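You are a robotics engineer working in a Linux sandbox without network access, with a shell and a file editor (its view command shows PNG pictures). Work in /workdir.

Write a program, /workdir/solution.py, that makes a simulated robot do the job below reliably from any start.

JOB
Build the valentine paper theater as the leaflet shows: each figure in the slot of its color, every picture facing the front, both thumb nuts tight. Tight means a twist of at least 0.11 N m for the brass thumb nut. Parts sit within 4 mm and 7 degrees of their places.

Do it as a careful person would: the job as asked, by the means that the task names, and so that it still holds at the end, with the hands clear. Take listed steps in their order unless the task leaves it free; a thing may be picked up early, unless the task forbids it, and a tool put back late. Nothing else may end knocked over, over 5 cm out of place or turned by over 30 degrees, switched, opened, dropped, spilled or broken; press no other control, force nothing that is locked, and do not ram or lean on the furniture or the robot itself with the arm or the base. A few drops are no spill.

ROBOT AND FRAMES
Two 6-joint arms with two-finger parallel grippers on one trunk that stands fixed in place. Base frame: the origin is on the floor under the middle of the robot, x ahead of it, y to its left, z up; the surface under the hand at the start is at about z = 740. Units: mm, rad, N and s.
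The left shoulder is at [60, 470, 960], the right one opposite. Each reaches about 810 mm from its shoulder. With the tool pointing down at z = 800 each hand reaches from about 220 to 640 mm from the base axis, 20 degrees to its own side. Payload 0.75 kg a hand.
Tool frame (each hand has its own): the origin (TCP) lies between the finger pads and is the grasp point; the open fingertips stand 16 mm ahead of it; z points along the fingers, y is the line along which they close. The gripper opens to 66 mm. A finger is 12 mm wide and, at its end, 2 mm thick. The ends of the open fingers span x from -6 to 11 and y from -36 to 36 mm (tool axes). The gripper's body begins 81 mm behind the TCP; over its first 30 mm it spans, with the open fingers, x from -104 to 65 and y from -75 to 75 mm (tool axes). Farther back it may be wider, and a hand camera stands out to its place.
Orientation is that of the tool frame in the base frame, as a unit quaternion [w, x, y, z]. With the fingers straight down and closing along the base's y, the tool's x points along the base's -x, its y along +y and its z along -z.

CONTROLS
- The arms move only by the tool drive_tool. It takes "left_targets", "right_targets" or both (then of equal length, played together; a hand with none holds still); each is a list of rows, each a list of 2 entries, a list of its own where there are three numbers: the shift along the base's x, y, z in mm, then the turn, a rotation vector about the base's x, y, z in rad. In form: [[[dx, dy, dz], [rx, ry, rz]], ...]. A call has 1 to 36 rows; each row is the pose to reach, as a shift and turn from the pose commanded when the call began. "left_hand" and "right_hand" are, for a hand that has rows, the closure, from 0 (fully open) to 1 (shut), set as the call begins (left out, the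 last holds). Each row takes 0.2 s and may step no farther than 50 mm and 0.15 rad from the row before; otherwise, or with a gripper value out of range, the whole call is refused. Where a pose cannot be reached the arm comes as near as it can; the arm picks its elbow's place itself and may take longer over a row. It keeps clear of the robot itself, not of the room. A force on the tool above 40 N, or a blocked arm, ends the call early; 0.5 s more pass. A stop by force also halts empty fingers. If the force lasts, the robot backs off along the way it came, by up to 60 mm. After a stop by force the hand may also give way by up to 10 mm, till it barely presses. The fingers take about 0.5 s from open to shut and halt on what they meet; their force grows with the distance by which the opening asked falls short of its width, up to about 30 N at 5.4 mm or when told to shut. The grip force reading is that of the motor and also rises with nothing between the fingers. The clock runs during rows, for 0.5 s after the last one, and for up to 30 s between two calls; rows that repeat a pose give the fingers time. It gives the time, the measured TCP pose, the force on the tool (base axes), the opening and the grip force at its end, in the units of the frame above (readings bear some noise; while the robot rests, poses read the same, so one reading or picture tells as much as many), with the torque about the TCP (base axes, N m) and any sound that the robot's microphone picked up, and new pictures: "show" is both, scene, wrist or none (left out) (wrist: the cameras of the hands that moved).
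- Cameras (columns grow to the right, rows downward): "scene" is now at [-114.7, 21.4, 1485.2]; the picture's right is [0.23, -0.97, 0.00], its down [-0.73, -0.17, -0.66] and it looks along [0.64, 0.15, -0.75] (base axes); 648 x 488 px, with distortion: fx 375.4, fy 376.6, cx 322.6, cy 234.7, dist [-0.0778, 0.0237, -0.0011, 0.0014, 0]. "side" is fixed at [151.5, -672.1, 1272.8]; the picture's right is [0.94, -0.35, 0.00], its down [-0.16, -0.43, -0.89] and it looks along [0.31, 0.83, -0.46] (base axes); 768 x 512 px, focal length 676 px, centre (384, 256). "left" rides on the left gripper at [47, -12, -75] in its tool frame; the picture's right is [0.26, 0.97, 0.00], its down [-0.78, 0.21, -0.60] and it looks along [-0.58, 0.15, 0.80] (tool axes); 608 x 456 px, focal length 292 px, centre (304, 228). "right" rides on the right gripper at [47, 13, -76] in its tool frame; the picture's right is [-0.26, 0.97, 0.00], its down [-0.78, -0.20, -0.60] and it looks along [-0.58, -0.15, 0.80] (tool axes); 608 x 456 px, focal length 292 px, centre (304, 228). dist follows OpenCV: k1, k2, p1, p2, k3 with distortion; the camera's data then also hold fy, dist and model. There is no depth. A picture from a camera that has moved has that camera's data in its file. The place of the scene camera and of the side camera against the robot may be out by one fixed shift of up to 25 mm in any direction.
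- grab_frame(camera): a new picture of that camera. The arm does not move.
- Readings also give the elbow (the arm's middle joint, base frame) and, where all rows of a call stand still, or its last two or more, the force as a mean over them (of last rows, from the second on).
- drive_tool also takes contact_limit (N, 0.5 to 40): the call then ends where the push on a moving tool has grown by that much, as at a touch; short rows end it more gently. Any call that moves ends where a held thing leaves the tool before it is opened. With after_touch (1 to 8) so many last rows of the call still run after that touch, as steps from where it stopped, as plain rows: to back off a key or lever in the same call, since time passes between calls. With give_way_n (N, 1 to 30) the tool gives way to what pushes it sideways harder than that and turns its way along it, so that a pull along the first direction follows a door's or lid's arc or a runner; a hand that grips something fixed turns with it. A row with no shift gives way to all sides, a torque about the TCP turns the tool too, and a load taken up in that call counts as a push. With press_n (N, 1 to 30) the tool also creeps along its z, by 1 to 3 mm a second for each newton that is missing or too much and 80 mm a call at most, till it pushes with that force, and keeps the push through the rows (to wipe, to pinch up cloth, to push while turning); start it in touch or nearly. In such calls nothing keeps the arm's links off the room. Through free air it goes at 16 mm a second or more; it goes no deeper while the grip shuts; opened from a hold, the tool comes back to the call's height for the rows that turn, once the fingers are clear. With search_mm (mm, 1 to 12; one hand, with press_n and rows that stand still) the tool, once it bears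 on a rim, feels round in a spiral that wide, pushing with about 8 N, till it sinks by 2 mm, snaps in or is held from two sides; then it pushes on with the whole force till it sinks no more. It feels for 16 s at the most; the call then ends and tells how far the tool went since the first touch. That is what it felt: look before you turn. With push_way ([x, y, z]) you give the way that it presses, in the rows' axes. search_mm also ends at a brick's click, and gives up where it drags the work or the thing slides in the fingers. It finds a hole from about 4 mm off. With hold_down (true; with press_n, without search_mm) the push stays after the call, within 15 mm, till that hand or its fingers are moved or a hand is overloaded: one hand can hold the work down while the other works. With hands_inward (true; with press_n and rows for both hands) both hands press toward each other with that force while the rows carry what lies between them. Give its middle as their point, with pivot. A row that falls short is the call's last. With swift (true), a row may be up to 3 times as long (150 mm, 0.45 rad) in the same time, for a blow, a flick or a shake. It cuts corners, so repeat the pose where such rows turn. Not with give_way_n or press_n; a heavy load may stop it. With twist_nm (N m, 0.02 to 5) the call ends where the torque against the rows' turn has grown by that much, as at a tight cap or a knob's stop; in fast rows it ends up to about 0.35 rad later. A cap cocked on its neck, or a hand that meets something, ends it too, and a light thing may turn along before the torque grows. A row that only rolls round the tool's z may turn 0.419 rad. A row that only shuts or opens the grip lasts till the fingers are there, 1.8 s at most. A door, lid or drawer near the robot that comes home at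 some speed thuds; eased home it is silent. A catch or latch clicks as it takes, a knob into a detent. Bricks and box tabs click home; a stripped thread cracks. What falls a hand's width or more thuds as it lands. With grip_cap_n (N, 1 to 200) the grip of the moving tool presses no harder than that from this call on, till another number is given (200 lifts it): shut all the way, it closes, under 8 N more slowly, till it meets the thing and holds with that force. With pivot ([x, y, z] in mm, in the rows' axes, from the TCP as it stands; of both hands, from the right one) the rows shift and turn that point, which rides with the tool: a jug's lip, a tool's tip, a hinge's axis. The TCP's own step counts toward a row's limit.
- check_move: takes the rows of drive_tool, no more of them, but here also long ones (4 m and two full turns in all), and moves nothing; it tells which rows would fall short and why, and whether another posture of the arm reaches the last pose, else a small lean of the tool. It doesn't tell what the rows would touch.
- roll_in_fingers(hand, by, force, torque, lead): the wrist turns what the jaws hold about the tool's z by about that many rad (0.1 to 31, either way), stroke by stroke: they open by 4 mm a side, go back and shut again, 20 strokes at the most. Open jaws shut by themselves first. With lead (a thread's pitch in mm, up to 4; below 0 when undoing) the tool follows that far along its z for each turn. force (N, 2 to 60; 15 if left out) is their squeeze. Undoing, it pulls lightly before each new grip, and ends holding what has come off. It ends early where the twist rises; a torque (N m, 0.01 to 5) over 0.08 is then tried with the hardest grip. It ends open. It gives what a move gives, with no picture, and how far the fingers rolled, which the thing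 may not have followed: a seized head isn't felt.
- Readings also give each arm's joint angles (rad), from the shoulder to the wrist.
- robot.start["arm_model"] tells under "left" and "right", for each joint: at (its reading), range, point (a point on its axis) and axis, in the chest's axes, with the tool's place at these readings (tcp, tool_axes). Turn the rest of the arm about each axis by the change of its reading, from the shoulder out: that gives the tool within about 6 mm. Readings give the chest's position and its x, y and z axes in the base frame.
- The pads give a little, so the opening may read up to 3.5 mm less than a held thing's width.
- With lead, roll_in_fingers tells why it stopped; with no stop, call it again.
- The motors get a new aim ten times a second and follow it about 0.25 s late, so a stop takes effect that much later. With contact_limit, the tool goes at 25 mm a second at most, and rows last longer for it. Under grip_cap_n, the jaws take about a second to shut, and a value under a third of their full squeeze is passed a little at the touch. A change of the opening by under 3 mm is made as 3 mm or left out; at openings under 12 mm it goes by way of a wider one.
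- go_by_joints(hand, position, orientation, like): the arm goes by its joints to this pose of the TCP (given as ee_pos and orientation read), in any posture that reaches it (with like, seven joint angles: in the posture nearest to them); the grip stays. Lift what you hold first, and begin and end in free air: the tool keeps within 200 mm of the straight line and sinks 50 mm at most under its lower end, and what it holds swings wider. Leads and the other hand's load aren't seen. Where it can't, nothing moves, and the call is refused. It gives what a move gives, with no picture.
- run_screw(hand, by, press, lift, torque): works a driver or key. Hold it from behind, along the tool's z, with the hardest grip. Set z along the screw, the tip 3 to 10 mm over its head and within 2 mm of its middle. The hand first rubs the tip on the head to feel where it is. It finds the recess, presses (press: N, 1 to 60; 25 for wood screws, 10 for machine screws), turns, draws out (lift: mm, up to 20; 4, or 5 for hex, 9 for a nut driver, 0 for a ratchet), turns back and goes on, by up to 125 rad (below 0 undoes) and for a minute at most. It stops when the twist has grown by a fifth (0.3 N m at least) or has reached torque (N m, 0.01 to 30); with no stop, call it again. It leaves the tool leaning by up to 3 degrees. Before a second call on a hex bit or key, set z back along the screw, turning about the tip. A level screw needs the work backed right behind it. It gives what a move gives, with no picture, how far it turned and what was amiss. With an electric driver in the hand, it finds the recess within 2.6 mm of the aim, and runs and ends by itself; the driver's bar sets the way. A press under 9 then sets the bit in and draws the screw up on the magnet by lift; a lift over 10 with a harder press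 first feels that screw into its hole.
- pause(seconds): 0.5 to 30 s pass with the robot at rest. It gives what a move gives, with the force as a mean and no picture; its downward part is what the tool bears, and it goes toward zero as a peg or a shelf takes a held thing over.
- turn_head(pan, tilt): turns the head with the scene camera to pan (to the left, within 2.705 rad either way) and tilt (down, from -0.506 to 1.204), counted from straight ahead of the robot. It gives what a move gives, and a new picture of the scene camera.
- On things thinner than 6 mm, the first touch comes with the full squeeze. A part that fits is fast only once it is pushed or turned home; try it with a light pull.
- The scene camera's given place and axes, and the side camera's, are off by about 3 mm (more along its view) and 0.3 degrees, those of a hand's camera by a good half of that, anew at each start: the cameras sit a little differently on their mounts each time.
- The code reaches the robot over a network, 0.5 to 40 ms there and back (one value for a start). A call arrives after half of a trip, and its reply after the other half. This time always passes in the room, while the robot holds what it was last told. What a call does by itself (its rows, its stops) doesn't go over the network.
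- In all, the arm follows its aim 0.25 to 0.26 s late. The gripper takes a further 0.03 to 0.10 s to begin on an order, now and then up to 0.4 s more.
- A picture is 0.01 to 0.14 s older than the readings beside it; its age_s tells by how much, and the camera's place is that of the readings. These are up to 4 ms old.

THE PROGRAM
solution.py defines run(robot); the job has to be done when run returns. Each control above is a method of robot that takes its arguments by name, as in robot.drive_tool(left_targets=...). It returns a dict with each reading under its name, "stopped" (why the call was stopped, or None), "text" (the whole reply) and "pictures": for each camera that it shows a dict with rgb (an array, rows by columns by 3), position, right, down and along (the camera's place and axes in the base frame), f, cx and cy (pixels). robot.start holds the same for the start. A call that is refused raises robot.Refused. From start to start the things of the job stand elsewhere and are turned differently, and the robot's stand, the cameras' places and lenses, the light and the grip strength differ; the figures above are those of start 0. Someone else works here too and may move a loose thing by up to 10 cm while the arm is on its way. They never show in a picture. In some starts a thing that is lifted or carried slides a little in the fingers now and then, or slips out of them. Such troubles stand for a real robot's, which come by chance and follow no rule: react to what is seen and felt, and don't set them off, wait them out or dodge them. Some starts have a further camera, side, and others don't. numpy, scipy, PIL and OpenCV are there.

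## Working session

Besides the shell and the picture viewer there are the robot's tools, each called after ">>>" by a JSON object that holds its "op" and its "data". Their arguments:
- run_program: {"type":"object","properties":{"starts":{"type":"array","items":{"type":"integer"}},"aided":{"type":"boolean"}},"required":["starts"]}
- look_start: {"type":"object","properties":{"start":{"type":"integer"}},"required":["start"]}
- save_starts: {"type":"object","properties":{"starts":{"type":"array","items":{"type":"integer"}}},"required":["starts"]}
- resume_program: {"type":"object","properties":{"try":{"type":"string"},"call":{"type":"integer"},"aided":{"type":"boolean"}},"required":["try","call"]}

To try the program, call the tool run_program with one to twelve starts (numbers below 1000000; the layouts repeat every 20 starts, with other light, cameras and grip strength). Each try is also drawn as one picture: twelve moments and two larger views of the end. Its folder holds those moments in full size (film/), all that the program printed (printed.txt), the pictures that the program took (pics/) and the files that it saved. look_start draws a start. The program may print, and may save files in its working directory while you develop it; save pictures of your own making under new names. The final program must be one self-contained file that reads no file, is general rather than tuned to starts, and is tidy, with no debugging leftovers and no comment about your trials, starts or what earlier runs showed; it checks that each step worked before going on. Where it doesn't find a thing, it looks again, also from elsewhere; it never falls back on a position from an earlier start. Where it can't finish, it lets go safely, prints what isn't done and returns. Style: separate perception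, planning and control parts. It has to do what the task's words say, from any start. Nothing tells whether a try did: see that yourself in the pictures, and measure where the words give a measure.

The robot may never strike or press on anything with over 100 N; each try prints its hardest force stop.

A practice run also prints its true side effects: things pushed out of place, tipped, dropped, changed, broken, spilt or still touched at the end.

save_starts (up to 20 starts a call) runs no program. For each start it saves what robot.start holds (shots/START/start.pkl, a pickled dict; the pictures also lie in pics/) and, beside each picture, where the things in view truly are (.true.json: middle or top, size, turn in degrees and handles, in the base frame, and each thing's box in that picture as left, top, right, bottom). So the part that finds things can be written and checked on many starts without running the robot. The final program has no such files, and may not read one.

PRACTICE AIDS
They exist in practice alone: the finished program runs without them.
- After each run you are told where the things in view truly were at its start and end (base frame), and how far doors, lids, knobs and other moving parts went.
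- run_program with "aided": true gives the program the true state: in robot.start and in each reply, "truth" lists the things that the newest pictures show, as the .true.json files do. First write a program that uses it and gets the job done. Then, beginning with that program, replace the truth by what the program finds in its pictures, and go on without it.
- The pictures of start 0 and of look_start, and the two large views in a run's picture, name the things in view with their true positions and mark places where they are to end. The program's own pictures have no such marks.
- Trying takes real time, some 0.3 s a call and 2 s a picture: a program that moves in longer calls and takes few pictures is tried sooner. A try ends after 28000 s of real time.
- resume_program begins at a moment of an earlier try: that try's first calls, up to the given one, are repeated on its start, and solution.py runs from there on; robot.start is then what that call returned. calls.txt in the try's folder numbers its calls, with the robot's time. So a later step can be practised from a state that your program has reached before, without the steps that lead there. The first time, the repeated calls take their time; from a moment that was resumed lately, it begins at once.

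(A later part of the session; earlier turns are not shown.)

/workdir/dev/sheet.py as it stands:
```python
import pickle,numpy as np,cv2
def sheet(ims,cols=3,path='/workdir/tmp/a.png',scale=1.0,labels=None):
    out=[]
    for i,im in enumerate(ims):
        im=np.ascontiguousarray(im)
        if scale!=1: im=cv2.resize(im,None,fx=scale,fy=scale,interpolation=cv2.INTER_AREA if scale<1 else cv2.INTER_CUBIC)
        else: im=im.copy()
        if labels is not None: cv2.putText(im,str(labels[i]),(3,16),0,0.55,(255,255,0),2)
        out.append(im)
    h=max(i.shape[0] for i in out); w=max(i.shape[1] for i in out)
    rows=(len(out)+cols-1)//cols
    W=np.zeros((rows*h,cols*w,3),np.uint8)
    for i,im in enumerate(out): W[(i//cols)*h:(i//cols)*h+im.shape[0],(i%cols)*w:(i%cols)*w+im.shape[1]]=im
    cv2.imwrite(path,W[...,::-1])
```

```bash
cd /workdir; ls; ls src dev tmp runs; wc -l src/*.py dev/*.py
```

```text
dev
pics
runs
shots
solution.py
src
start0
tmp
dev:
e2.py
e3.py
e4.py
kin.py
sheet.py
vis.py
xp.py

runs:
002_start3
003_start18
004_start18
005_start18
005_start38
006_start4

src:
a_math.py
b_shape.py
d_vision.py

tmp:
P.pkl
V.pkl
V2.pkl
a.png
b.png
ba.py
fing.py
lag.py
t.py
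t1.py
t2.py
t3.py
t4.py
   60 src/a_math.py
   69 src/b_shape.py
  209 src/d_vision.py
   17 dev/e2.py
   34 dev/e3.py
   21 dev/e4.py
   27 dev/kin.py
   14 dev/sheet.py
   35 dev/vis.py
   33 dev/xp.py
  519 total
```

```bash
cd /workdir; cat src/a_math.py src/b_shape.py src/d_vision.py
```

```text
import numpy as np
import cv2
from scipy.spatial.transform import Rotation


# ============================================================================
# Poses: 4 x 4 matrices, lengths in mm
# ============================================================================

EX, EY, EZ = np.eye(3)
DEG = np.pi / 180


def turn(vector):
    return Rotation.from_rotvec(vector).as_matrix()


def turn_vector(matrix):
    return Rotation.from_matrix(matrix[:3, :3]).as_rotvec()


def pose(position=(0, 0, 0), rotation=None):
    result = np.eye(4)
    result[:3, 3] = position
    if rotation is not None:
        result[:3, :3] = rotation
    return result


def inverse(frame):
    return pose(-frame[:3, :3].T @ frame[:3, 3], frame[:3, :3].T)


def apply(frame, points):
    return np.asarray(points, float) @ frame[:3, :3].T + frame[:3, 3]


def step(six):
    """The pose for a shift (first three) and a rotation vector (last three)."""
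    return pose(six[:3], turn(six[3:]))


def as_six(frame):
    return np.r_[frame[:3, 3], turn_vector(frame)]


def shifted(frame, shift):
    return pose(shift) @ frame


def unit(vector):
    return np.asarray(vector, float) / (np.linalg.norm(vector, axis=-1, keepdims=True) + 1e-12)


def heading(frame):
    return np.arctan2(frame[1, 0], frame[0, 0])


def wrapped(angle, period=2 * np.pi):
    return (angle + period / 2) % period - period / 2


# ============================================================================
# Shapes: flat coloured faces with sample points along their outlines
# ============================================================================

class Shape:
    SPACING = 1.5

    def __init__(self):
        self.faces = []
        self.samples = []

    def face(self, corners, colour, layer=0, edges=True):
        """Add a face, its corners counter-clockwise from outside. Higher layers are painted on top."""
        corners = np.asarray(corners, float)
        following = np.roll(corners, -1, 0)
        normal = unit(np.cross(corners, following).sum(0))
        for k, (a, b) in enumerate(zip(corners, following)):
            length = np.linalg.norm(b - a)
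            if length < 0.5 or not (edges[k] if isinstance(edges, list) else edges):
                continue
            count = max(1, int(length / self.SPACING))
            for t in (np.arange(count) + 0.5) / count:
                self.samples.append([*(a + t * (b - a)), *np.cross(normal, (b - a) / length),
                                     *(b - a) / length, len(self.faces)])
        self.faces.append((corners, normal, np.array(colour, float), layer))
        return self

    def prism(self, outline, axis, low, high, sides, low_colour=None, high_colour=None, smooth=False):
        """Add an outline, given in the two axes that follow `axis`, drawn out from low to high."""
        outline = np.asarray(outline, float)
        following = np.roll(outline, -1, 0)
        if (outline[:, 0] * following[:, 1] - outline[:, 1] * following[:, 0]).sum() < 0:
            outline = outline[::-1]
        lower, upper = lift(outline, axis, low), lift(outline, axis, high)
        self.face(upper, sides if high_colour is None else high_colour)
        self.face(lower[::-1], sides if low_colour is None else low_colour)
        for k in range(len(outline)):
            n = (k + 1) % len(outline)
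            self.face([lower[k], lower[n], upper[n], upper[k]], sides, edges=[True, not smooth] * 2)
        return self

    def box(self, centre, size, low, high, sides, top=None):
        return self.prism(rectangle(centre, size), 2, low, high, sides, None, top)

    def paint(self, outline, height, colour, layer=1, edges=True):
        return self.face(lift(outline, 2, height), colour, layer, edges)

    def finish(self):
        self.samples = np.array(self.samples).reshape(-1, 10)
        self.corners = np.concatenate([face[0] for face in self.faces])
        self.starts = np.cumsum([0] + [len(face[0]) for face in self.faces])
        self.normals = np.array([face[1] for face in self.faces])
        self.colours = np.array([face[2] for face in self.faces])
        return self


def lift(outline, axis, level):
    return np.roll(np.c_[outline, np.full(len(outline), float(level))], axis + 1, 1)


def rectangle(centre, size):
    return np.array(centre, float) + np.array([[-1, -1], [1, -1], [1, 1], [-1, 1]]) * np.array(size) / 2


def circle(centre, diameter, count=20):
    angles = np.arange(count) * 2 * np.pi / count
    return np.array(centre, float) + diameter / 2 * np.c_[np.cos(angles), np.sin(angles)]


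# ============================================================================
# Perception: drawing the model into a camera and fitting it to the edges seen
# ============================================================================

OPPONENT = np.array([[0.25, 0.25, 0.25], [0.7, 0.0, -0.7], [-0.45, 0.9, -0.45]], np.float32)


class View:
    """A picture without lens distortion, and the pose believed for its camera."""

    def __init__(self, picture):
        self.f, self.centre = float(picture["f"]), np.array([picture["cx"], picture["cy"]], float) - 0.5
        rgb = np.ascontiguousarray(picture["rgb"])
        if picture.get("dist") is not None:
            lens = np.array([[self.f, 0, self.centre[0]], [0, picture.get("fy", self.f), self.centre[1]], [0, 0, 1]])
            plain = lens.copy()
            plain[1, 1] = self.f
            rgb = cv2.undistort(rgb, lens, np.array(picture["dist"], float), None, plain)
        self.rgb = rgb
        self.height, self.width = rgb.shape[:2]
        axes = np.array([picture["right"], picture["down"], picture["along"]], float).T
        self.given = pose(picture["position"], turn(turn_vector(axes)))
        self.pose = self.given.copy()
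        self.channels = cv2.GaussianBlur(rgb.astype(np.float32) @ OPPONENT.T, (0, 0), 0.6)
        self.robot = self.robot_mask()

    def robot_mask(self):
        """The large, nearly black areas: fingers and arms."""
        smooth = cv2.blur(self.rgb, (3, 3)).astype(np.float32)
        bright = smooth.max(2)
        limit = 0.4 * np.percentile(bright, 90)
        dark = (bright < limit) & (smooth[..., 0] - smooth[..., 2] < 0.2 * limit)
        dark = cv2.morphologyEx(dark.astype(np.uint8), cv2.MORPH_OPEN, np.ones((7, 7), np.uint8))
        return cv2.dilate(dark, np.ones((7, 7), np.uint8)) > 0

    def pixels(self, in_camera):
        return self.f * in_camera[..., :2] / np.maximum(in_camera[..., 2:], 1e-3) + self.centre

    def project(self, points):
        return self.pixels(apply(inverse(self.pose), points))

    def on_level(self, pixels, height):
        rays = np.c_[(np.atleast_2d(pixels) - self.centre) / self.f, np.ones(len(np.atleast_2d(pixels)))]
        rays = rays @ self.pose[:3, :3].T
        return self.pose[:3, 3] + rays * ((height - self.pose[2, 3]) / rays[:, 2:])

    def inside(self, pixels, margin=2):
        return ((pixels >= margin) & (pixels < np.array([self.width, self.height]) - 1 - margin)).all(-1)


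def look_up(image, pixels):
    index = np.rint(pixels).astype(int)
    return image[np.clip(index[..., 1], 0, image.shape[0] - 1), np.clip(index[..., 0], 0, image.shape[1] - 1)]


def interpolate(image, pixels):
    pixels = pixels.astype(np.float32)
    return cv2.remap(image, pixels[..., 0], pixels[..., 1], cv2.INTER_CUBIC, borderMode=cv2.BORDER_REPLICATE)


def clip_near(corners, near=8.0):
    kept = []
    for a, b in zip(corners, np.roll(corners, -1, 0)):
        if a[2] >= near:
            kept.append(a)
        if (a[2] >= near) != (b[2] >= near):
            kept.append(a + (b - a) * (near - a[2]) / (b[2] - a[2]))
    return np.array(kept)


class Drawing:
    """The bodies as a camera would see them: at each pixel the number of a face, and its colour."""

    def __init__(self, view, bodies):
        size = np.array([view.width, view.height])
        self.nearness = np.zeros((view.height, view.width), np.float32)
        self.face = np.zeros((view.height, view.width), np.int32)
        self.first = {}
        colours = [np.array([[130.0, 118.0, 110.0]])]
        to_camera = inverse(view.pose)
        for body in bodies:
            shape, frame = body.shape, to_camera @ body.pose
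            self.first[body] = first = sum(len(c) for c in colours)
            upward = shape.normals @ body.pose[2, :3]
            colours.append(shape.colours * (0.68 + 0.32 * upward[:, None]))
            corners, normals = apply(frame, shape.corners), shape.normals @ frame[:3, :3].T
            distance = (normals * corners[shape.starts[:-1]]).sum(1)
            for k in np.flatnonzero(distance < -1e-3):
                own = corners[shape.starts[k]:shape.starts[k + 1]]
                if own[:, 2].min() < 8:
                    own = clip_near(own)
                    if len(own) < 3:
                        continue
                outline = view.pixels(own)
                low = np.clip(np.floor(outline.min(0)), 0, size).astype(int)
                high = np.clip(np.ceil(outline.max(0)) + 1, 0, size).astype(int)
                if (high <= low).any():
                    continue
                mask = np.zeros((high - low)[::-1], np.uint8)
                cv2.fillPoly(mask, [np.rint((outline - low) * 16).astype(np.int32)], 1, shift=4)
                plane = normals[k] / distance[k]
                across, down = ((np.arange(low[i], high[i], dtype=np.float32) - view.centre[i]) / view.f for i in (0, 1))
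                near = np.minimum(plane[0] * across + (plane[1] * down + plane[2])[:, None], 1 / own[:, 2].min())
                near *= 1 + 0.002 * shape.faces[k][3]
                window = np.s_[low[1]:high[1], low[0]:high[0]]
                front = (mask > 0) & (near > self.nearness[window])
                self.nearness[window][front] = near[front]
                self.face[window][front] = first + k
        self.colours = np.concatenate(colours)

    def covered_by(self, body):
        return (self.face >= self.first[body]) & (self.face < self.first[body] + len(body.shape.faces))


class Edges:
    """The visible outline points of some bodies, each with the image edges found near it."""

    CANDIDATES = 4

    def __init__(self, view, drawing, bodies, reach, spacing=3.0):
        self.view = view
        found = [self.visible(drawing, body, spacing) for body in bodies]
        self.body = np.concatenate([np.full(len(f[0]), k) for k, f in enumerate(found)])
        self.index, self.local, self.pixel, self.normal, self.contrast = (np.concatenate(part) for part in zip(*found))
        self.bodies = bodies
        self.search(int(np.ceil(reach)))

    def visible(self, drawing, body, spacing):
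        view, samples = self.view, body.shape.samples
        frame = inverse(view.pose) @ body.pose
        points = apply(frame, samples[:, :3])
        pixel = view.pixels(points)
        index = np.flatnonzero((points[:, 2] > 15) & view.inside(pixel, 4))
        samples, points, pixel = samples[index], points[index], pixel[index]
        inward, tangent = (view.pixels(points + 0.1 * samples[:, k:k + 3] @ frame[:3, :3].T) - pixel for k in (3, 6))
        normal = unit(np.c_[-tangent[:, 1], tangent[:, 0]])
        normal *= -np.sign((normal * inward).sum(1, keepdims=True))
        inner, outer = pixel - 1.3 * normal, pixel + 1.6 * normal
        own, other = look_up(drawing.face, inner), look_up(drawing.face, outer)
        contrast = (drawing.colours[other] - drawing.colours[own]) @ OPPONENT.T
        keep = ((own == drawing.first[body] + samples[:, 9]) & (np.linalg.norm(contrast, axis=1) > 14)
                & (look_up(drawing.nearness, outer) * points[:, 2] < 1.06) & ~look_up(view.robot, pixel))
        keep = np.flatnonzero(keep)
        cells = np.floor(pixel[keep] / spacing).astype(int) @ [1, 4096]
        keep = keep[np.unique(cells, return_index=True)[1]]
        return index[keep], samples[keep, :3], pixel[keep], normal[keep], contrast[keep]

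    def search(self, reach):
        """Along each normal, the strongest colour steps that go the way the model expects."""
        count = len(self.pixel)
        self.offset, self.strength = np.zeros((2, count, self.CANDIDATES))
        if count == 0:
            return
        along = np.arange(-reach - 2, reach + 2.1, 0.5)
        line = self.pixel[:, None] + along[None, :, None] * self.normal[:, None]
        sideways = np.c_[-self.normal[:, 1], self.normal[:, 0]][:, None]
        profile = sum(interpolate(self.view.channels, line + s * sideways) for s in (-1, 0, 1)) / 3
        slope = (profile[:, 2:] - profile[:, :-2])
        size = np.linalg.norm(self.contrast, axis=1)[:, None]
        response = np.einsum("nsc,nc->ns", slope, self.contrast) / size
        match = np.clip(response / (np.linalg.norm(slope, axis=2) + 1e-6), 0, 1)
        usable = self.view.inside(line[:, 1:-1]) & ~look_up(self.view.robot, line[:, 1:-1])
        before, here, after = response[:, :-2], response[:, 1:-1], response[:, 2:]
        peak = (here > before) & (here >= after) & (here > 2.0) & usable[:, 1:-1]
        strength = np.where(peak, np.clip(here / (0.17 * size + 2), 0, 1) ** 2 * match[:, 1:-1] ** 3, 0)
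        offset = along[2:-2] + 0.25 * (before - after) / np.minimum(before - 2 * here + after, -1e-6)
        best = np.argsort(-strength, 1)[:, :self.CANDIDATES]
        self.strength = np.take_along_axis(strength, best, 1)
        self.offset = np.where(self.strength > 0, np.take_along_axis(offset, best, 1), 0)

    def slopes(self, frame, chosen):
        """Pixels along the normal for each unit of a small motion of the chosen points, given in `frame`."""
        world = np.zeros((len(self.local), 3))
        for k, body in enumerate(self.bodies):
            world[self.body == k] = apply(body.pose, self.local[self.body == k])
        points = apply(inverse(self.view.pose), world)
        depth = points[:, 2:]
        gradient = np.c_[self.normal, -(self.normal * points[:, :2]).sum(1, keepdims=True) / depth] * self.view.f / depth
        gradient = gradient @ self.view.pose[:3, :3].T @ frame[:3, :3]
        return np.c_[gradient, np.cross(apply(inverse(frame), world), gradient)] * chosen[:, None]


def solve_edges(slopes, offset, strength, prior, centre, reach, search=0):
    """The most likely values of the unknowns, with their information matrix and each point's agreement."""
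    weight_of_prior = np.linalg.inv(prior)
    values = np.zeros(len(centre))
    width = max(reach / 2.5, 0.8)
    if search:
        rng = np.random.default_rng(0)
        some = rng.permutation(len(slopes))[:250]
        spread = np.linalg.cholesky(prior)
        for shrink in (1.0, 0.4, 0.15):
            width = max(1.5, reach * shrink / 5)
            trials = values + np.r_[np.zeros((1, len(values))), rng.normal(size=(search, len(values)))] @ spread.T * shrink
            miss = offset[some].astype(np.float32) - (trials @ slopes[some].T).astype(np.float32)[..., None]
            score = (strength[some] / (1 + (miss / width) ** 2)).max(2).sum(1)
            score -= 0.3 * np.einsum("ni,ij,nj->n", trials - centre, weight_of_prior, trials - centre)
            values = trials[np.argmax(score)]
    for width in np.r_[np.geomspace(width, 0.7, 10), 0.7, 0.7]:
        miss = offset - (slopes @ values)[:, None]
        belief = strength * np.exp(-0.5 * (miss / width) ** 2)
        belief /= belief.sum(1, keepdims=True) + 0.08
        weight = belief.sum(1) / (1.4 * width) ** 2
        information = slopes.T @ (slopes * weight[:, None]) + weight_of_prior
        pull = slopes.T @ ((belief * miss).sum(1) / (1.4 * width) ** 2) + weight_of_prior @ (centre - values)
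        values = values + np.linalg.solve(information, pull)
    return values, information, belief.sum(1)
```

```bash
cd /workdir; cat dev/kin.py dev/xp.py dev/vis.py; cat tmp/ba.py; cat tmp/t1.py
```

```text
import numpy as np
from scipy.spatial.transform import Rotation as Rot
def _r(ax,a):
    c,s=np.cos(a),np.sin(a)
    if ax==0: return np.array([[1,0,0],[0,c,-s],[0,s,c]])
    if ax==1: return np.array([[c,0,s],[0,1,0],[-s,0,c]])
    return np.array([[c,-s,0],[s,c,0],[0,0,1]])
SIDE={'left':1.,'right':-1.}
UP=np.array([59.55,0,300.]); L1=np.linalg.norm(UP); A0=np.arctan2(59.55,300); L2=300.; L3=199.7
T0=np.array([[0,0,1.],[0,1,0],[-1,0,0]])
def fk(h,q):
    m=-SIDE[h]
    R=_r(2,m*q[0])@_r(1,q[1]); p=np.array([60,470*SIDE[h],960.])+R@UP
    R=R@_r(1,q[2]-np.pi/2); p=p+R[:,0]*L2
    R=R@_r(0,m*q[3])@_r(1,q[4])@_r(0,m*q[5])
    return p+R[:,0]*L3,R@T0
def ik(h,p,R):
    m=-SIDE[h]
    w=np.array(p)-R[:,2]*L3-[60,470*SIDE[h],960.]
    az=np.arctan2(w[1],w[0]); r=np.hypot(w[0],w[1]); d=np.linalg.norm(w)
    dd=min(d,L1+L2-1e-6)
    a=np.arccos((L1*L1+dd*dd-L2*L2)/(2*L1*dd)); b=np.arccos((L1*L1+L2*L2-dd*dd)/(2*L1*L2))
    q1=np.arctan2(r,w[2])-a-A0; q2=np.pi-b+A0
    M=(_r(2,az)@_r(1,q1+q2-np.pi/2)).T@R@T0.T
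    q4=np.arccos(np.clip(M[0,0],-1,1)); q3=np.arctan2(M[1,0],-M[2,0]); q5=np.arctan2(M[0,1],M[0,2])
    return np.array([m*az,q1,q2,m*q3,q4,m*q5]),d
def six(r,h): return np.array(r[h+'_joint angles'])[[0,1,3,4,5,6]]
import numpy as np, pickle, os, time
from scipy.spatial.transform import Rotation as Rot
np.set_printoptions(precision=2,suppress=True,linewidth=160)
LOG=[]
def R_of(q): return Rot.from_quat([q[1],q[2],q[3],q[0]]).as_matrix()
DOWN=np.diag([-1.,1,-1])
rx=lambda a: Rot.from_euler('x',a,degrees=True).as_matrix()
ry=lambda a: Rot.from_euler('y',a,degrees=True).as_matrix()
rz=lambda a: Rot.from_euler('z',a,degrees=True).as_matrix()
def lean(az,t): return rz(az)@ry(-t)@rz(-az)
class X:
    def __init__(s,robot):
        s.robot=robot; s.r=robot.start; LOG.append(s.r)
        s.cmd={h:(np.array(s.r[h+'_ee_pos']),R_of(s.r[h+'_orientation'])) for h in('left','right')}
    def truth(s,name):
        return [(t['centre'],t['yaw'],t['tilt'],t['size']) for t in s.r.get('truth',[]) if name in t['name']]
    def go(s,h,p,R,show=None,step=30,hold=2,quiet=False,**kw):
        p0,R0=s.cmd[h]
        d=np.array(p)-p0; w=Rot.from_matrix(R@R0.T).as_rotvec()
        n=int(max(1,np.ceil(np.linalg.norm(d)/step),np.ceil(np.linalg.norm(w)/0.1)))
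        rows=[[list(d*(i+1)/n),list(w*(i+1)/n)] for i in range(n)]
        rows+= [rows[-1]]*hold
        a={h+'_targets':rows}; a.update(kw)
        if show: a['show']=show
        r=s.robot.drive_tool(**a); s.r=r
        s.cmd[h]=(np.array(p,float),R)
        extra=[l for l in r['text'].split('\n') if 'reach' in l or 'sound' in l or 'stop' in l]
        if extra or r['stopped']: s.cmd[h]=(np.array(r[h+'_ee_pos']),R_of(r[h+'_orientation']))
        if not quiet: print(len(LOG),h,np.array(p),'err',np.array(r[h+'_ee_pos'])-p,np.degrees(Rot.from_matrix(R_of(r[h+'_orientation'])@R.T).as_rotvec()).round(1),'F',r[h+'_force'],'w',r[h+'_gripper_width'],r['stopped'],r['time'],extra)
        r['cmd']=(h,np.array(p,float),R)
        LOG.append(r)
        return r
    def save(s): pickle.dump(LOG,open('log.pkl','wb'))
import sys,pickle,os
sys.path.insert(0,'/workdir/dev')
from sheet import *
def load_src(names=None):
    import glob
    src=''
    for f in sorted(glob.glob('/workdir/src/*.py')):
        if names is None or os.path.basename(f)[0] in names: src+=open(f).read()
    return src
def overlay(view,E,agree=None,scale=2,crop=None,flip=True):
    im=cv2.resize(view.rgb,None,fx=scale,fy=scale,interpolation=cv2.INTER_CUBIC)
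    for k,p in enumerate(E.pixel):
        q=((p+0.5)*scale-0.5)
        c=(0,255,0) if agree is None or agree[k]>0.5 else (255,0,0)
        cv2.circle(im,(int(q[0]*16),int(q[1]*16)),int(12 if scale<4 else 20),c,-1,cv2.LINE_AA,4)
    if crop: im=im[crop[1]*scale:crop[3]*scale,crop[0]*scale:crop[2]*scale]
    return im[::-1,::-1] if flip else im
def rectify(view,origin,u,v,nu,nv,res):
    a,b=np.meshgrid((np.arange(int(nu*res))+0.5)/res,(np.arange(int(nv*res))+0.5)/res)
    P=np.array(origin,float)+a[...,None]*np.array(u,float)+b[...,None]*np.array(v,float)
    px=view.project(P.reshape(-1,3)).reshape(a.shape+(2,)).astype(np.float32)
    im=cv2.remap(view.rgb,px[...,0],px[...,1],cv2.INTER_CUBIC)
    ok=cv2.remap((~view.robot).astype(np.uint8),px[...,0],px[...,1],cv2.INTER_NEAREST)
    return im,ok>0
def ticks(im,u0,du,v0,dv,res,every=10):
    im=np.ascontiguousarray(im).copy(); H,W=im.shape[:2]
    for val in range(-1000,1000,every):
        x=(val-u0)*du*res-0.5
        if 0<=x<W-1:
            for y in range(0,H,8): im[y,int(round(x))]=(255,255,0)
            cv2.putText(im,str(val),(int(x)+2,10),0,0.35,(255,255,0),1)
        y=(val-v0)*dv*res-0.5
        if 0<=y<H-1:
            im[int(round(y)),::8]=(255,255,0); cv2.putText(im,str(val),(0,int(y)-2),0,0.35,(255,255,0),1)
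    return im
exec(open('tmp/t1.py').read().split("if __name__")[0])
P=dict(sx=41.0,stage_l=172,stage_w=116,fs_w=19,fs_l=26,fs_top=762,hs_l=36,bs_l=40,fl_w=19,fl_l=149,fl_top=763,ws_w=21,ws_l=70,ws_top=765,
 wall_top=883,wall_bot=763,wall_y=148,wall_t=12,wall_l=96,gr_w=4,gr_d=5,gr1=12,gr2=36,stud_d=6,stud_y=0,stud_top=900,flat_top=869,flat_l=139,
 roof_top=764,roof_bot=756,roof_l=172,roof_w=52,blk_l=36,blk_w=15,blk_top=776,hs=26.6,hole_y=74,hole_d=7.5,nut_d=24.5,nut_top=760,nut_h=6.5,
 slot_l=16.6,slot_w=3.6,wslot_l=60.6,wslot_w=6.6,wslot_y=71,cx=4,gx=-20,gy=43,py=20,bx=28,by=-2,bushx=-48,bushy=-30,bush_l=30.6,pa_l=26,pa_w=13,bl=720,bw=320,st_sl=3.6,
 f1x=-105,f1y=235,f2x=-70,f2y=310,f3x=-70,f3y=155,a1x=30,a2x=130,ay=272,wx=75,n1x=-113,n1y=144,n2x=-133,n2y=-167,roof_x=-100)
P={k:v+0.0123+0.00037*i for i,(k,v) in enumerate(P.items())}
if os.path.exists('tmp/P.pkl'): P.update(pickle.load(open('tmp/P.pkl','rb')))
DARK=(62,45,28); WHITE=(200,190,183); BRASS=(190,140,45)
def build(P):
    g=type('G',(),P); out={}
    b=Shape().box((0,0),(g.bw,g.bl),740,748,(150,120,90),BLUE)
    SW=(170,135,92); ST=(185,150,105)
    for s in(1,-1):
        for c,size,top,sl in (((g.f1x,s*g.f1y),(g.fs_w,g.fs_l),g.fs_top,None),((g.f2x,s*g.f2y),(g.fs_w,g.fs_l),g.fs_top,None),((g.f3x,s*g.f3y),(g.fs_w,g.hs_l if s>0 else g.bs_l),g.fs_top,None),
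              ((g.a1x,s*g.ay),(g.fl_w,g.fl_l),g.fl_top,(g.st_sl,139.6)),((g.a2x,s*g.ay),(g.fl_w,g.fl_l),g.fl_top,(g.st_sl,139.6)),((g.wx,s*g.wall_y),(g.ws_l,g.ws_w),g.ws_top,None)):
            b.box(c,size,748,top,SW,ST)
            if sl: b.paint(rectangle(c,sl),top,DARK)
    out['board']=Body(b.finish(),B)
    st=Shape().box((0,0),(g.stage_w,g.stage_l),748,764,(150,110,70),WOOD); w,l=g.stage_w/2,g.stage_l/2
    st.face([(-w,l,748),(-w,-l,748),(-w,-l,764),(-w,l,764)],(190,80,110),1)
    for c,col in (((g.gx,g.gy),(95,135,80)),((g.cx,g.py),(200,110,135)),((g.cx,-g.py),(110,98,98)),((g.bx,g.by),(100,125,170))):
        st.paint(rectangle(c,(g.pa_w,g.pa_l)),764,col); st.paint(rectangle(c,(g.slot_w,g.slot_l)),764,DARK,2)
    for s in(1,-1): st.paint(rectangle((g.cx,s*g.wslot_y),(g.wslot_l,g.wslot_w)),764,DARK)
    st.paint(rectangle((g.bushx,g.bushy),(g.slot_w,g.bush_l)),764,DARK)
    st.finish(); st.samples[:,0]+=g.sx-41; st.corners[:,0]+=g.sx-41
    out['stage']=Body(st,B@pose([41,0,0]))
    for s in(1,-1):
        w=Shape(); t=g.wall_t/2; o=[(g.wall_l/2,t),(-g.wall_l/2,t),(-g.wall_l/2,-t)]
        for x in(-g.gr2,-g.gr1,g.gr1,g.gr2): o+=[(x-g.gr_w/2,-t),(x-g.gr_w/2,-t+g.gr_d),(x+g.gr_w/2,-t+g.gr_d),(x+g.gr_w/2,-t)]
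        o+=[(g.wall_l/2,-t)]
        off=np.array([g.wx,g.wall_y])
        w.prism(np.array(o)+off,2,g.wall_bot,g.wall_top,WHITE)
        for k,f in enumerate(w.faces):
            if k>=2 and (f[0][:,1]-off[1]).max()<t-0.5 and (f[0][:,1]-off[1]).max()>-t+0.5: w.faces[k]=(f[0],f[1],np.array([100.,92,88]),0)
        w.prism(circle(off+[0,g.stud_y],g.stud_d,12),2,g.wall_top,g.stud_top,BRASS,smooth=True)
        out['wall%d'%s]=Body(w.finish(),B@(pose() if s>0 else pose([150,0,0],turn(EZ*np.pi))))
    f=Shape()
    for x,s,col in((g.a2x,-1,(120,155,195)),(g.a1x,-1,(205,135,165)),(g.a1x,1,(100,135,85)),(g.a2x,1,(160,50,60))):
        l=g.flat_l/2; y=s*g.ay
        if x==g.a1x and s>0: continue
        o=[(y-l,g.fl_top),(y-l,g.flat_top),(y+l,g.flat_top),(y+l,g.fl_top)]; e=[True]*4
        if not(s<0 and x==g.a2x): o+=[(y+l-18,g.fl_top),(y+l-18,825),(y+25,848),(y-25,848),(y-l+18,825),(y-l+18,g.fl_top)]
        n=len(f.samples); f.prism(o,0,x-1.5,x+1.5,np.array(col)*1.1,col,(140,110,85))
        f.samples=f.samples[:n]+[q for q in f.samples[n:] if abs(q[1]-y)>l-3 or q[2]>860]
    out['flats']=Body(f.finish(),B)
    r=Shape().box((g.roof_x,0),(g.roof_w,g.roof_l),g.roof_bot,g.roof_top,WHITE).box((g.roof_x,0),(g.blk_w,g.blk_l),g.roof_top,g.blk_top,(185,150,70),(190,155,80))
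    r.paint(rectangle((g.roof_x,0),(3.6,g.hs)),g.blk_top,DARK)
    for s in(1,-1): r.paint(circle((g.roof_x,s*g.hole_y),g.hole_d,12),g.roof_top,(70,65,60))
    out['roof']=Body(r.finish(),B)
    n=Shape()
    for c in((g.n1x,g.n1y),(g.n2x,g.n2y)): n.prism(circle(c,g.nut_d,24),2,748,g.nut_top,(130,95,30),None,BRASS,smooth=True).paint(circle(c,g.nut_h,12),g.nut_top,(40,30,20))
    out['nuts']=Body(n.finish(),B)
    return out
Ls={r:pickle.load(open(f'runs/{r}/log.pkl','rb')) for r in('005_start38','005_start18')}
def getviews():
    views=[]; old=pickle.load(open('tmp/V2.pkl','rb')) if os.path.exists('tmp/V2.pkl') else {}
    for run,L in Ls.items():
        for i,r in enumerate(L[1:],1):
            h=r['cmd'][0]
            if h in r.get('pictures',{}):
                v=View(r['pictures'][h]); v.key=(run,i); v.h=h; v.r=r; v.fresh=v.key not in old
                if not v.fresh: v.pose=old[v.key]
                views.append(v)
    return views
if __name__=='__main__':
  views=getviews(); M=build(P); bodies=list(M.values())
  for v in views:
    if v.fresh:
        E,ag=fitcam(v,[table]+bodies,bodies)
  keys=list(P)
  for it,reach in enumerate((3,2,2)):
    M=build(P); bodies=list(M.values()); dS=[]
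    for k in keys:
        M2=build({**P,k:P[k]+1e-5}); dS.append([(b2.shape.samples[:,:3]-b.shape.samples[:,:3])/1e-5 for b,b2 in zip(bodies,M2.values())])
    H=np.eye(len(keys))*0.3; gvec=np.zeros(len(keys)); A=[]
    for k,val in dict(ay=272,f1y=235,f2y=310,f3y=155,f1x=-105,f2x=-70,f3x=-70,a1x=30,a2x=130).items(): i=keys.index(k); H[i,i]=1e6; gvec[i]=1e6*(val+0.001*i/7-P[k])
    for v in views:
        E,ag=fitcam(v,[table]+bodies,bodies,((reach,0),))
        E=Edges(v,Drawing(v,[table]+bodies),bodies,reach); Jc=-E.slopes(v.pose,np.ones(len(E.pixel))); Jg=np.zeros((len(E.pixel),len(keys)))
        for bi,b in enumerate(bodies):
            m=E.body==bi; G=E.slopes(b.pose,m*1.0)[m,:3]
            for ki in range(len(keys)): Jg[m,ki]=(G*dS[ki][bi][E.index[m]]).sum(1)
        wd=reach/2.5; bel=E.strength*np.exp(-0.5*(E.offset/wd)**2); bel/=bel.sum(1,keepdims=True)+0.08; w=bel.sum(1); e=(bel*E.offset).sum(1)/(w+1e-9)
        Hcc=Jc.T@(Jc*w[:,None])+np.eye(6)*1e-2; Hcg=Jc.T@(Jg*w[:,None]); K=np.linalg.solve(Hcc,Hcg)
        H+=Jg.T@(Jg*w[:,None])-Hcg.T@K; gvec+=Jg.T@(w*e)-K.T@(Jc.T@(w*e)); A.append(w.mean())
    d=np.linalg.solve(H,gvec)
    for k,x in zip(keys,d): P[k]+=x
    print(it,np.mean(A).round(3),np.abs(d).max().round(2))
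  print({k:round(float(x),2) for k,x in P.items()})
  pickle.dump(P,open('tmp/P.pkl','wb')); pickle.dump({v.key:v.pose for v in views},open('tmp/V2.pkl','wb'))
import sys; sys.path.insert(0,'dev')
from vis import *; import time
exec(load_src('abd'))
np.set_printoptions(precision=2,suppress=True,linewidth=160)
class Body:
    def __init__(s,shape,p): s.shape=shape; s.pose=p
WOOD=(200,165,115); BLUE=(110,125,160); TABLE=(170,135,100)
B=pose([410,-27,0])
board=Body(Shape().box((0,0),(320,720),740,748,(150,120,90),BLUE).finish(),B)
table=Body(Shape().face(lift(rectangle((100,0),(700,1500)),2,740),TABLE,edges=False).finish(),B)
st=Shape().box((0,0),(116,172),748,764,(150,110,70),WOOD); st.face([(-58,86,748),(-58,-86,748),(-58,-86,764),(-58,86,764)],(190,80,110),1)
stage=Body(st.finish(),B@pose([41,0,0]))
def fitcam(v,bodies,used,sched=((45,3000),(12,0),(4,0),(3,0)),sig=(10,0.05)):
    p0=v.pose.copy(); prior=np.diag([sig[0]**2]*3+[sig[1]**2]*3)
    for reach,search in sched:
        D=Drawing(v,bodies); E=Edges(v,D,used,reach)
        J=-E.slopes(v.pose,np.ones(len(E.pixel)))
        x,I,ag=solve_edges(J,E.offset,E.strength,prior,as_six(inverse(v.pose)@p0),reach,search)
        v.pose=v.pose@step(x)
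    return E,ag
if __name__=='__main__':
  ims=[];lab=[];V=[]
  for run in ('005_start38','005_start18'):
    L=pickle.load(open(f'runs/{run}/log.pkl','rb'))
    for i in (2,3,4,10,11,14,25,26,27,33,34,37):
        h=L[i]['cmd'][0]; v=View(L[i]['pictures'][h]); t=time.time()
        E,ag=fitcam(v,[table,board,stage],[board,stage])
        print(i,round(time.time()-t,2),len(ag),ag.mean().round(2),v.pose[:3,3]-v.given[:3,3],turn_vector(v.pose@inverse(v.given))/DEG)
        if run[-2]=='3': ims.append(overlay(v,E,ag,1)); lab.append(i)
        V.append((run,i,v.pose))
  sheet(ims,4,labels=lab,scale=0.7); pickle.dump(V,open('tmp/V.pkl','wb'))
```

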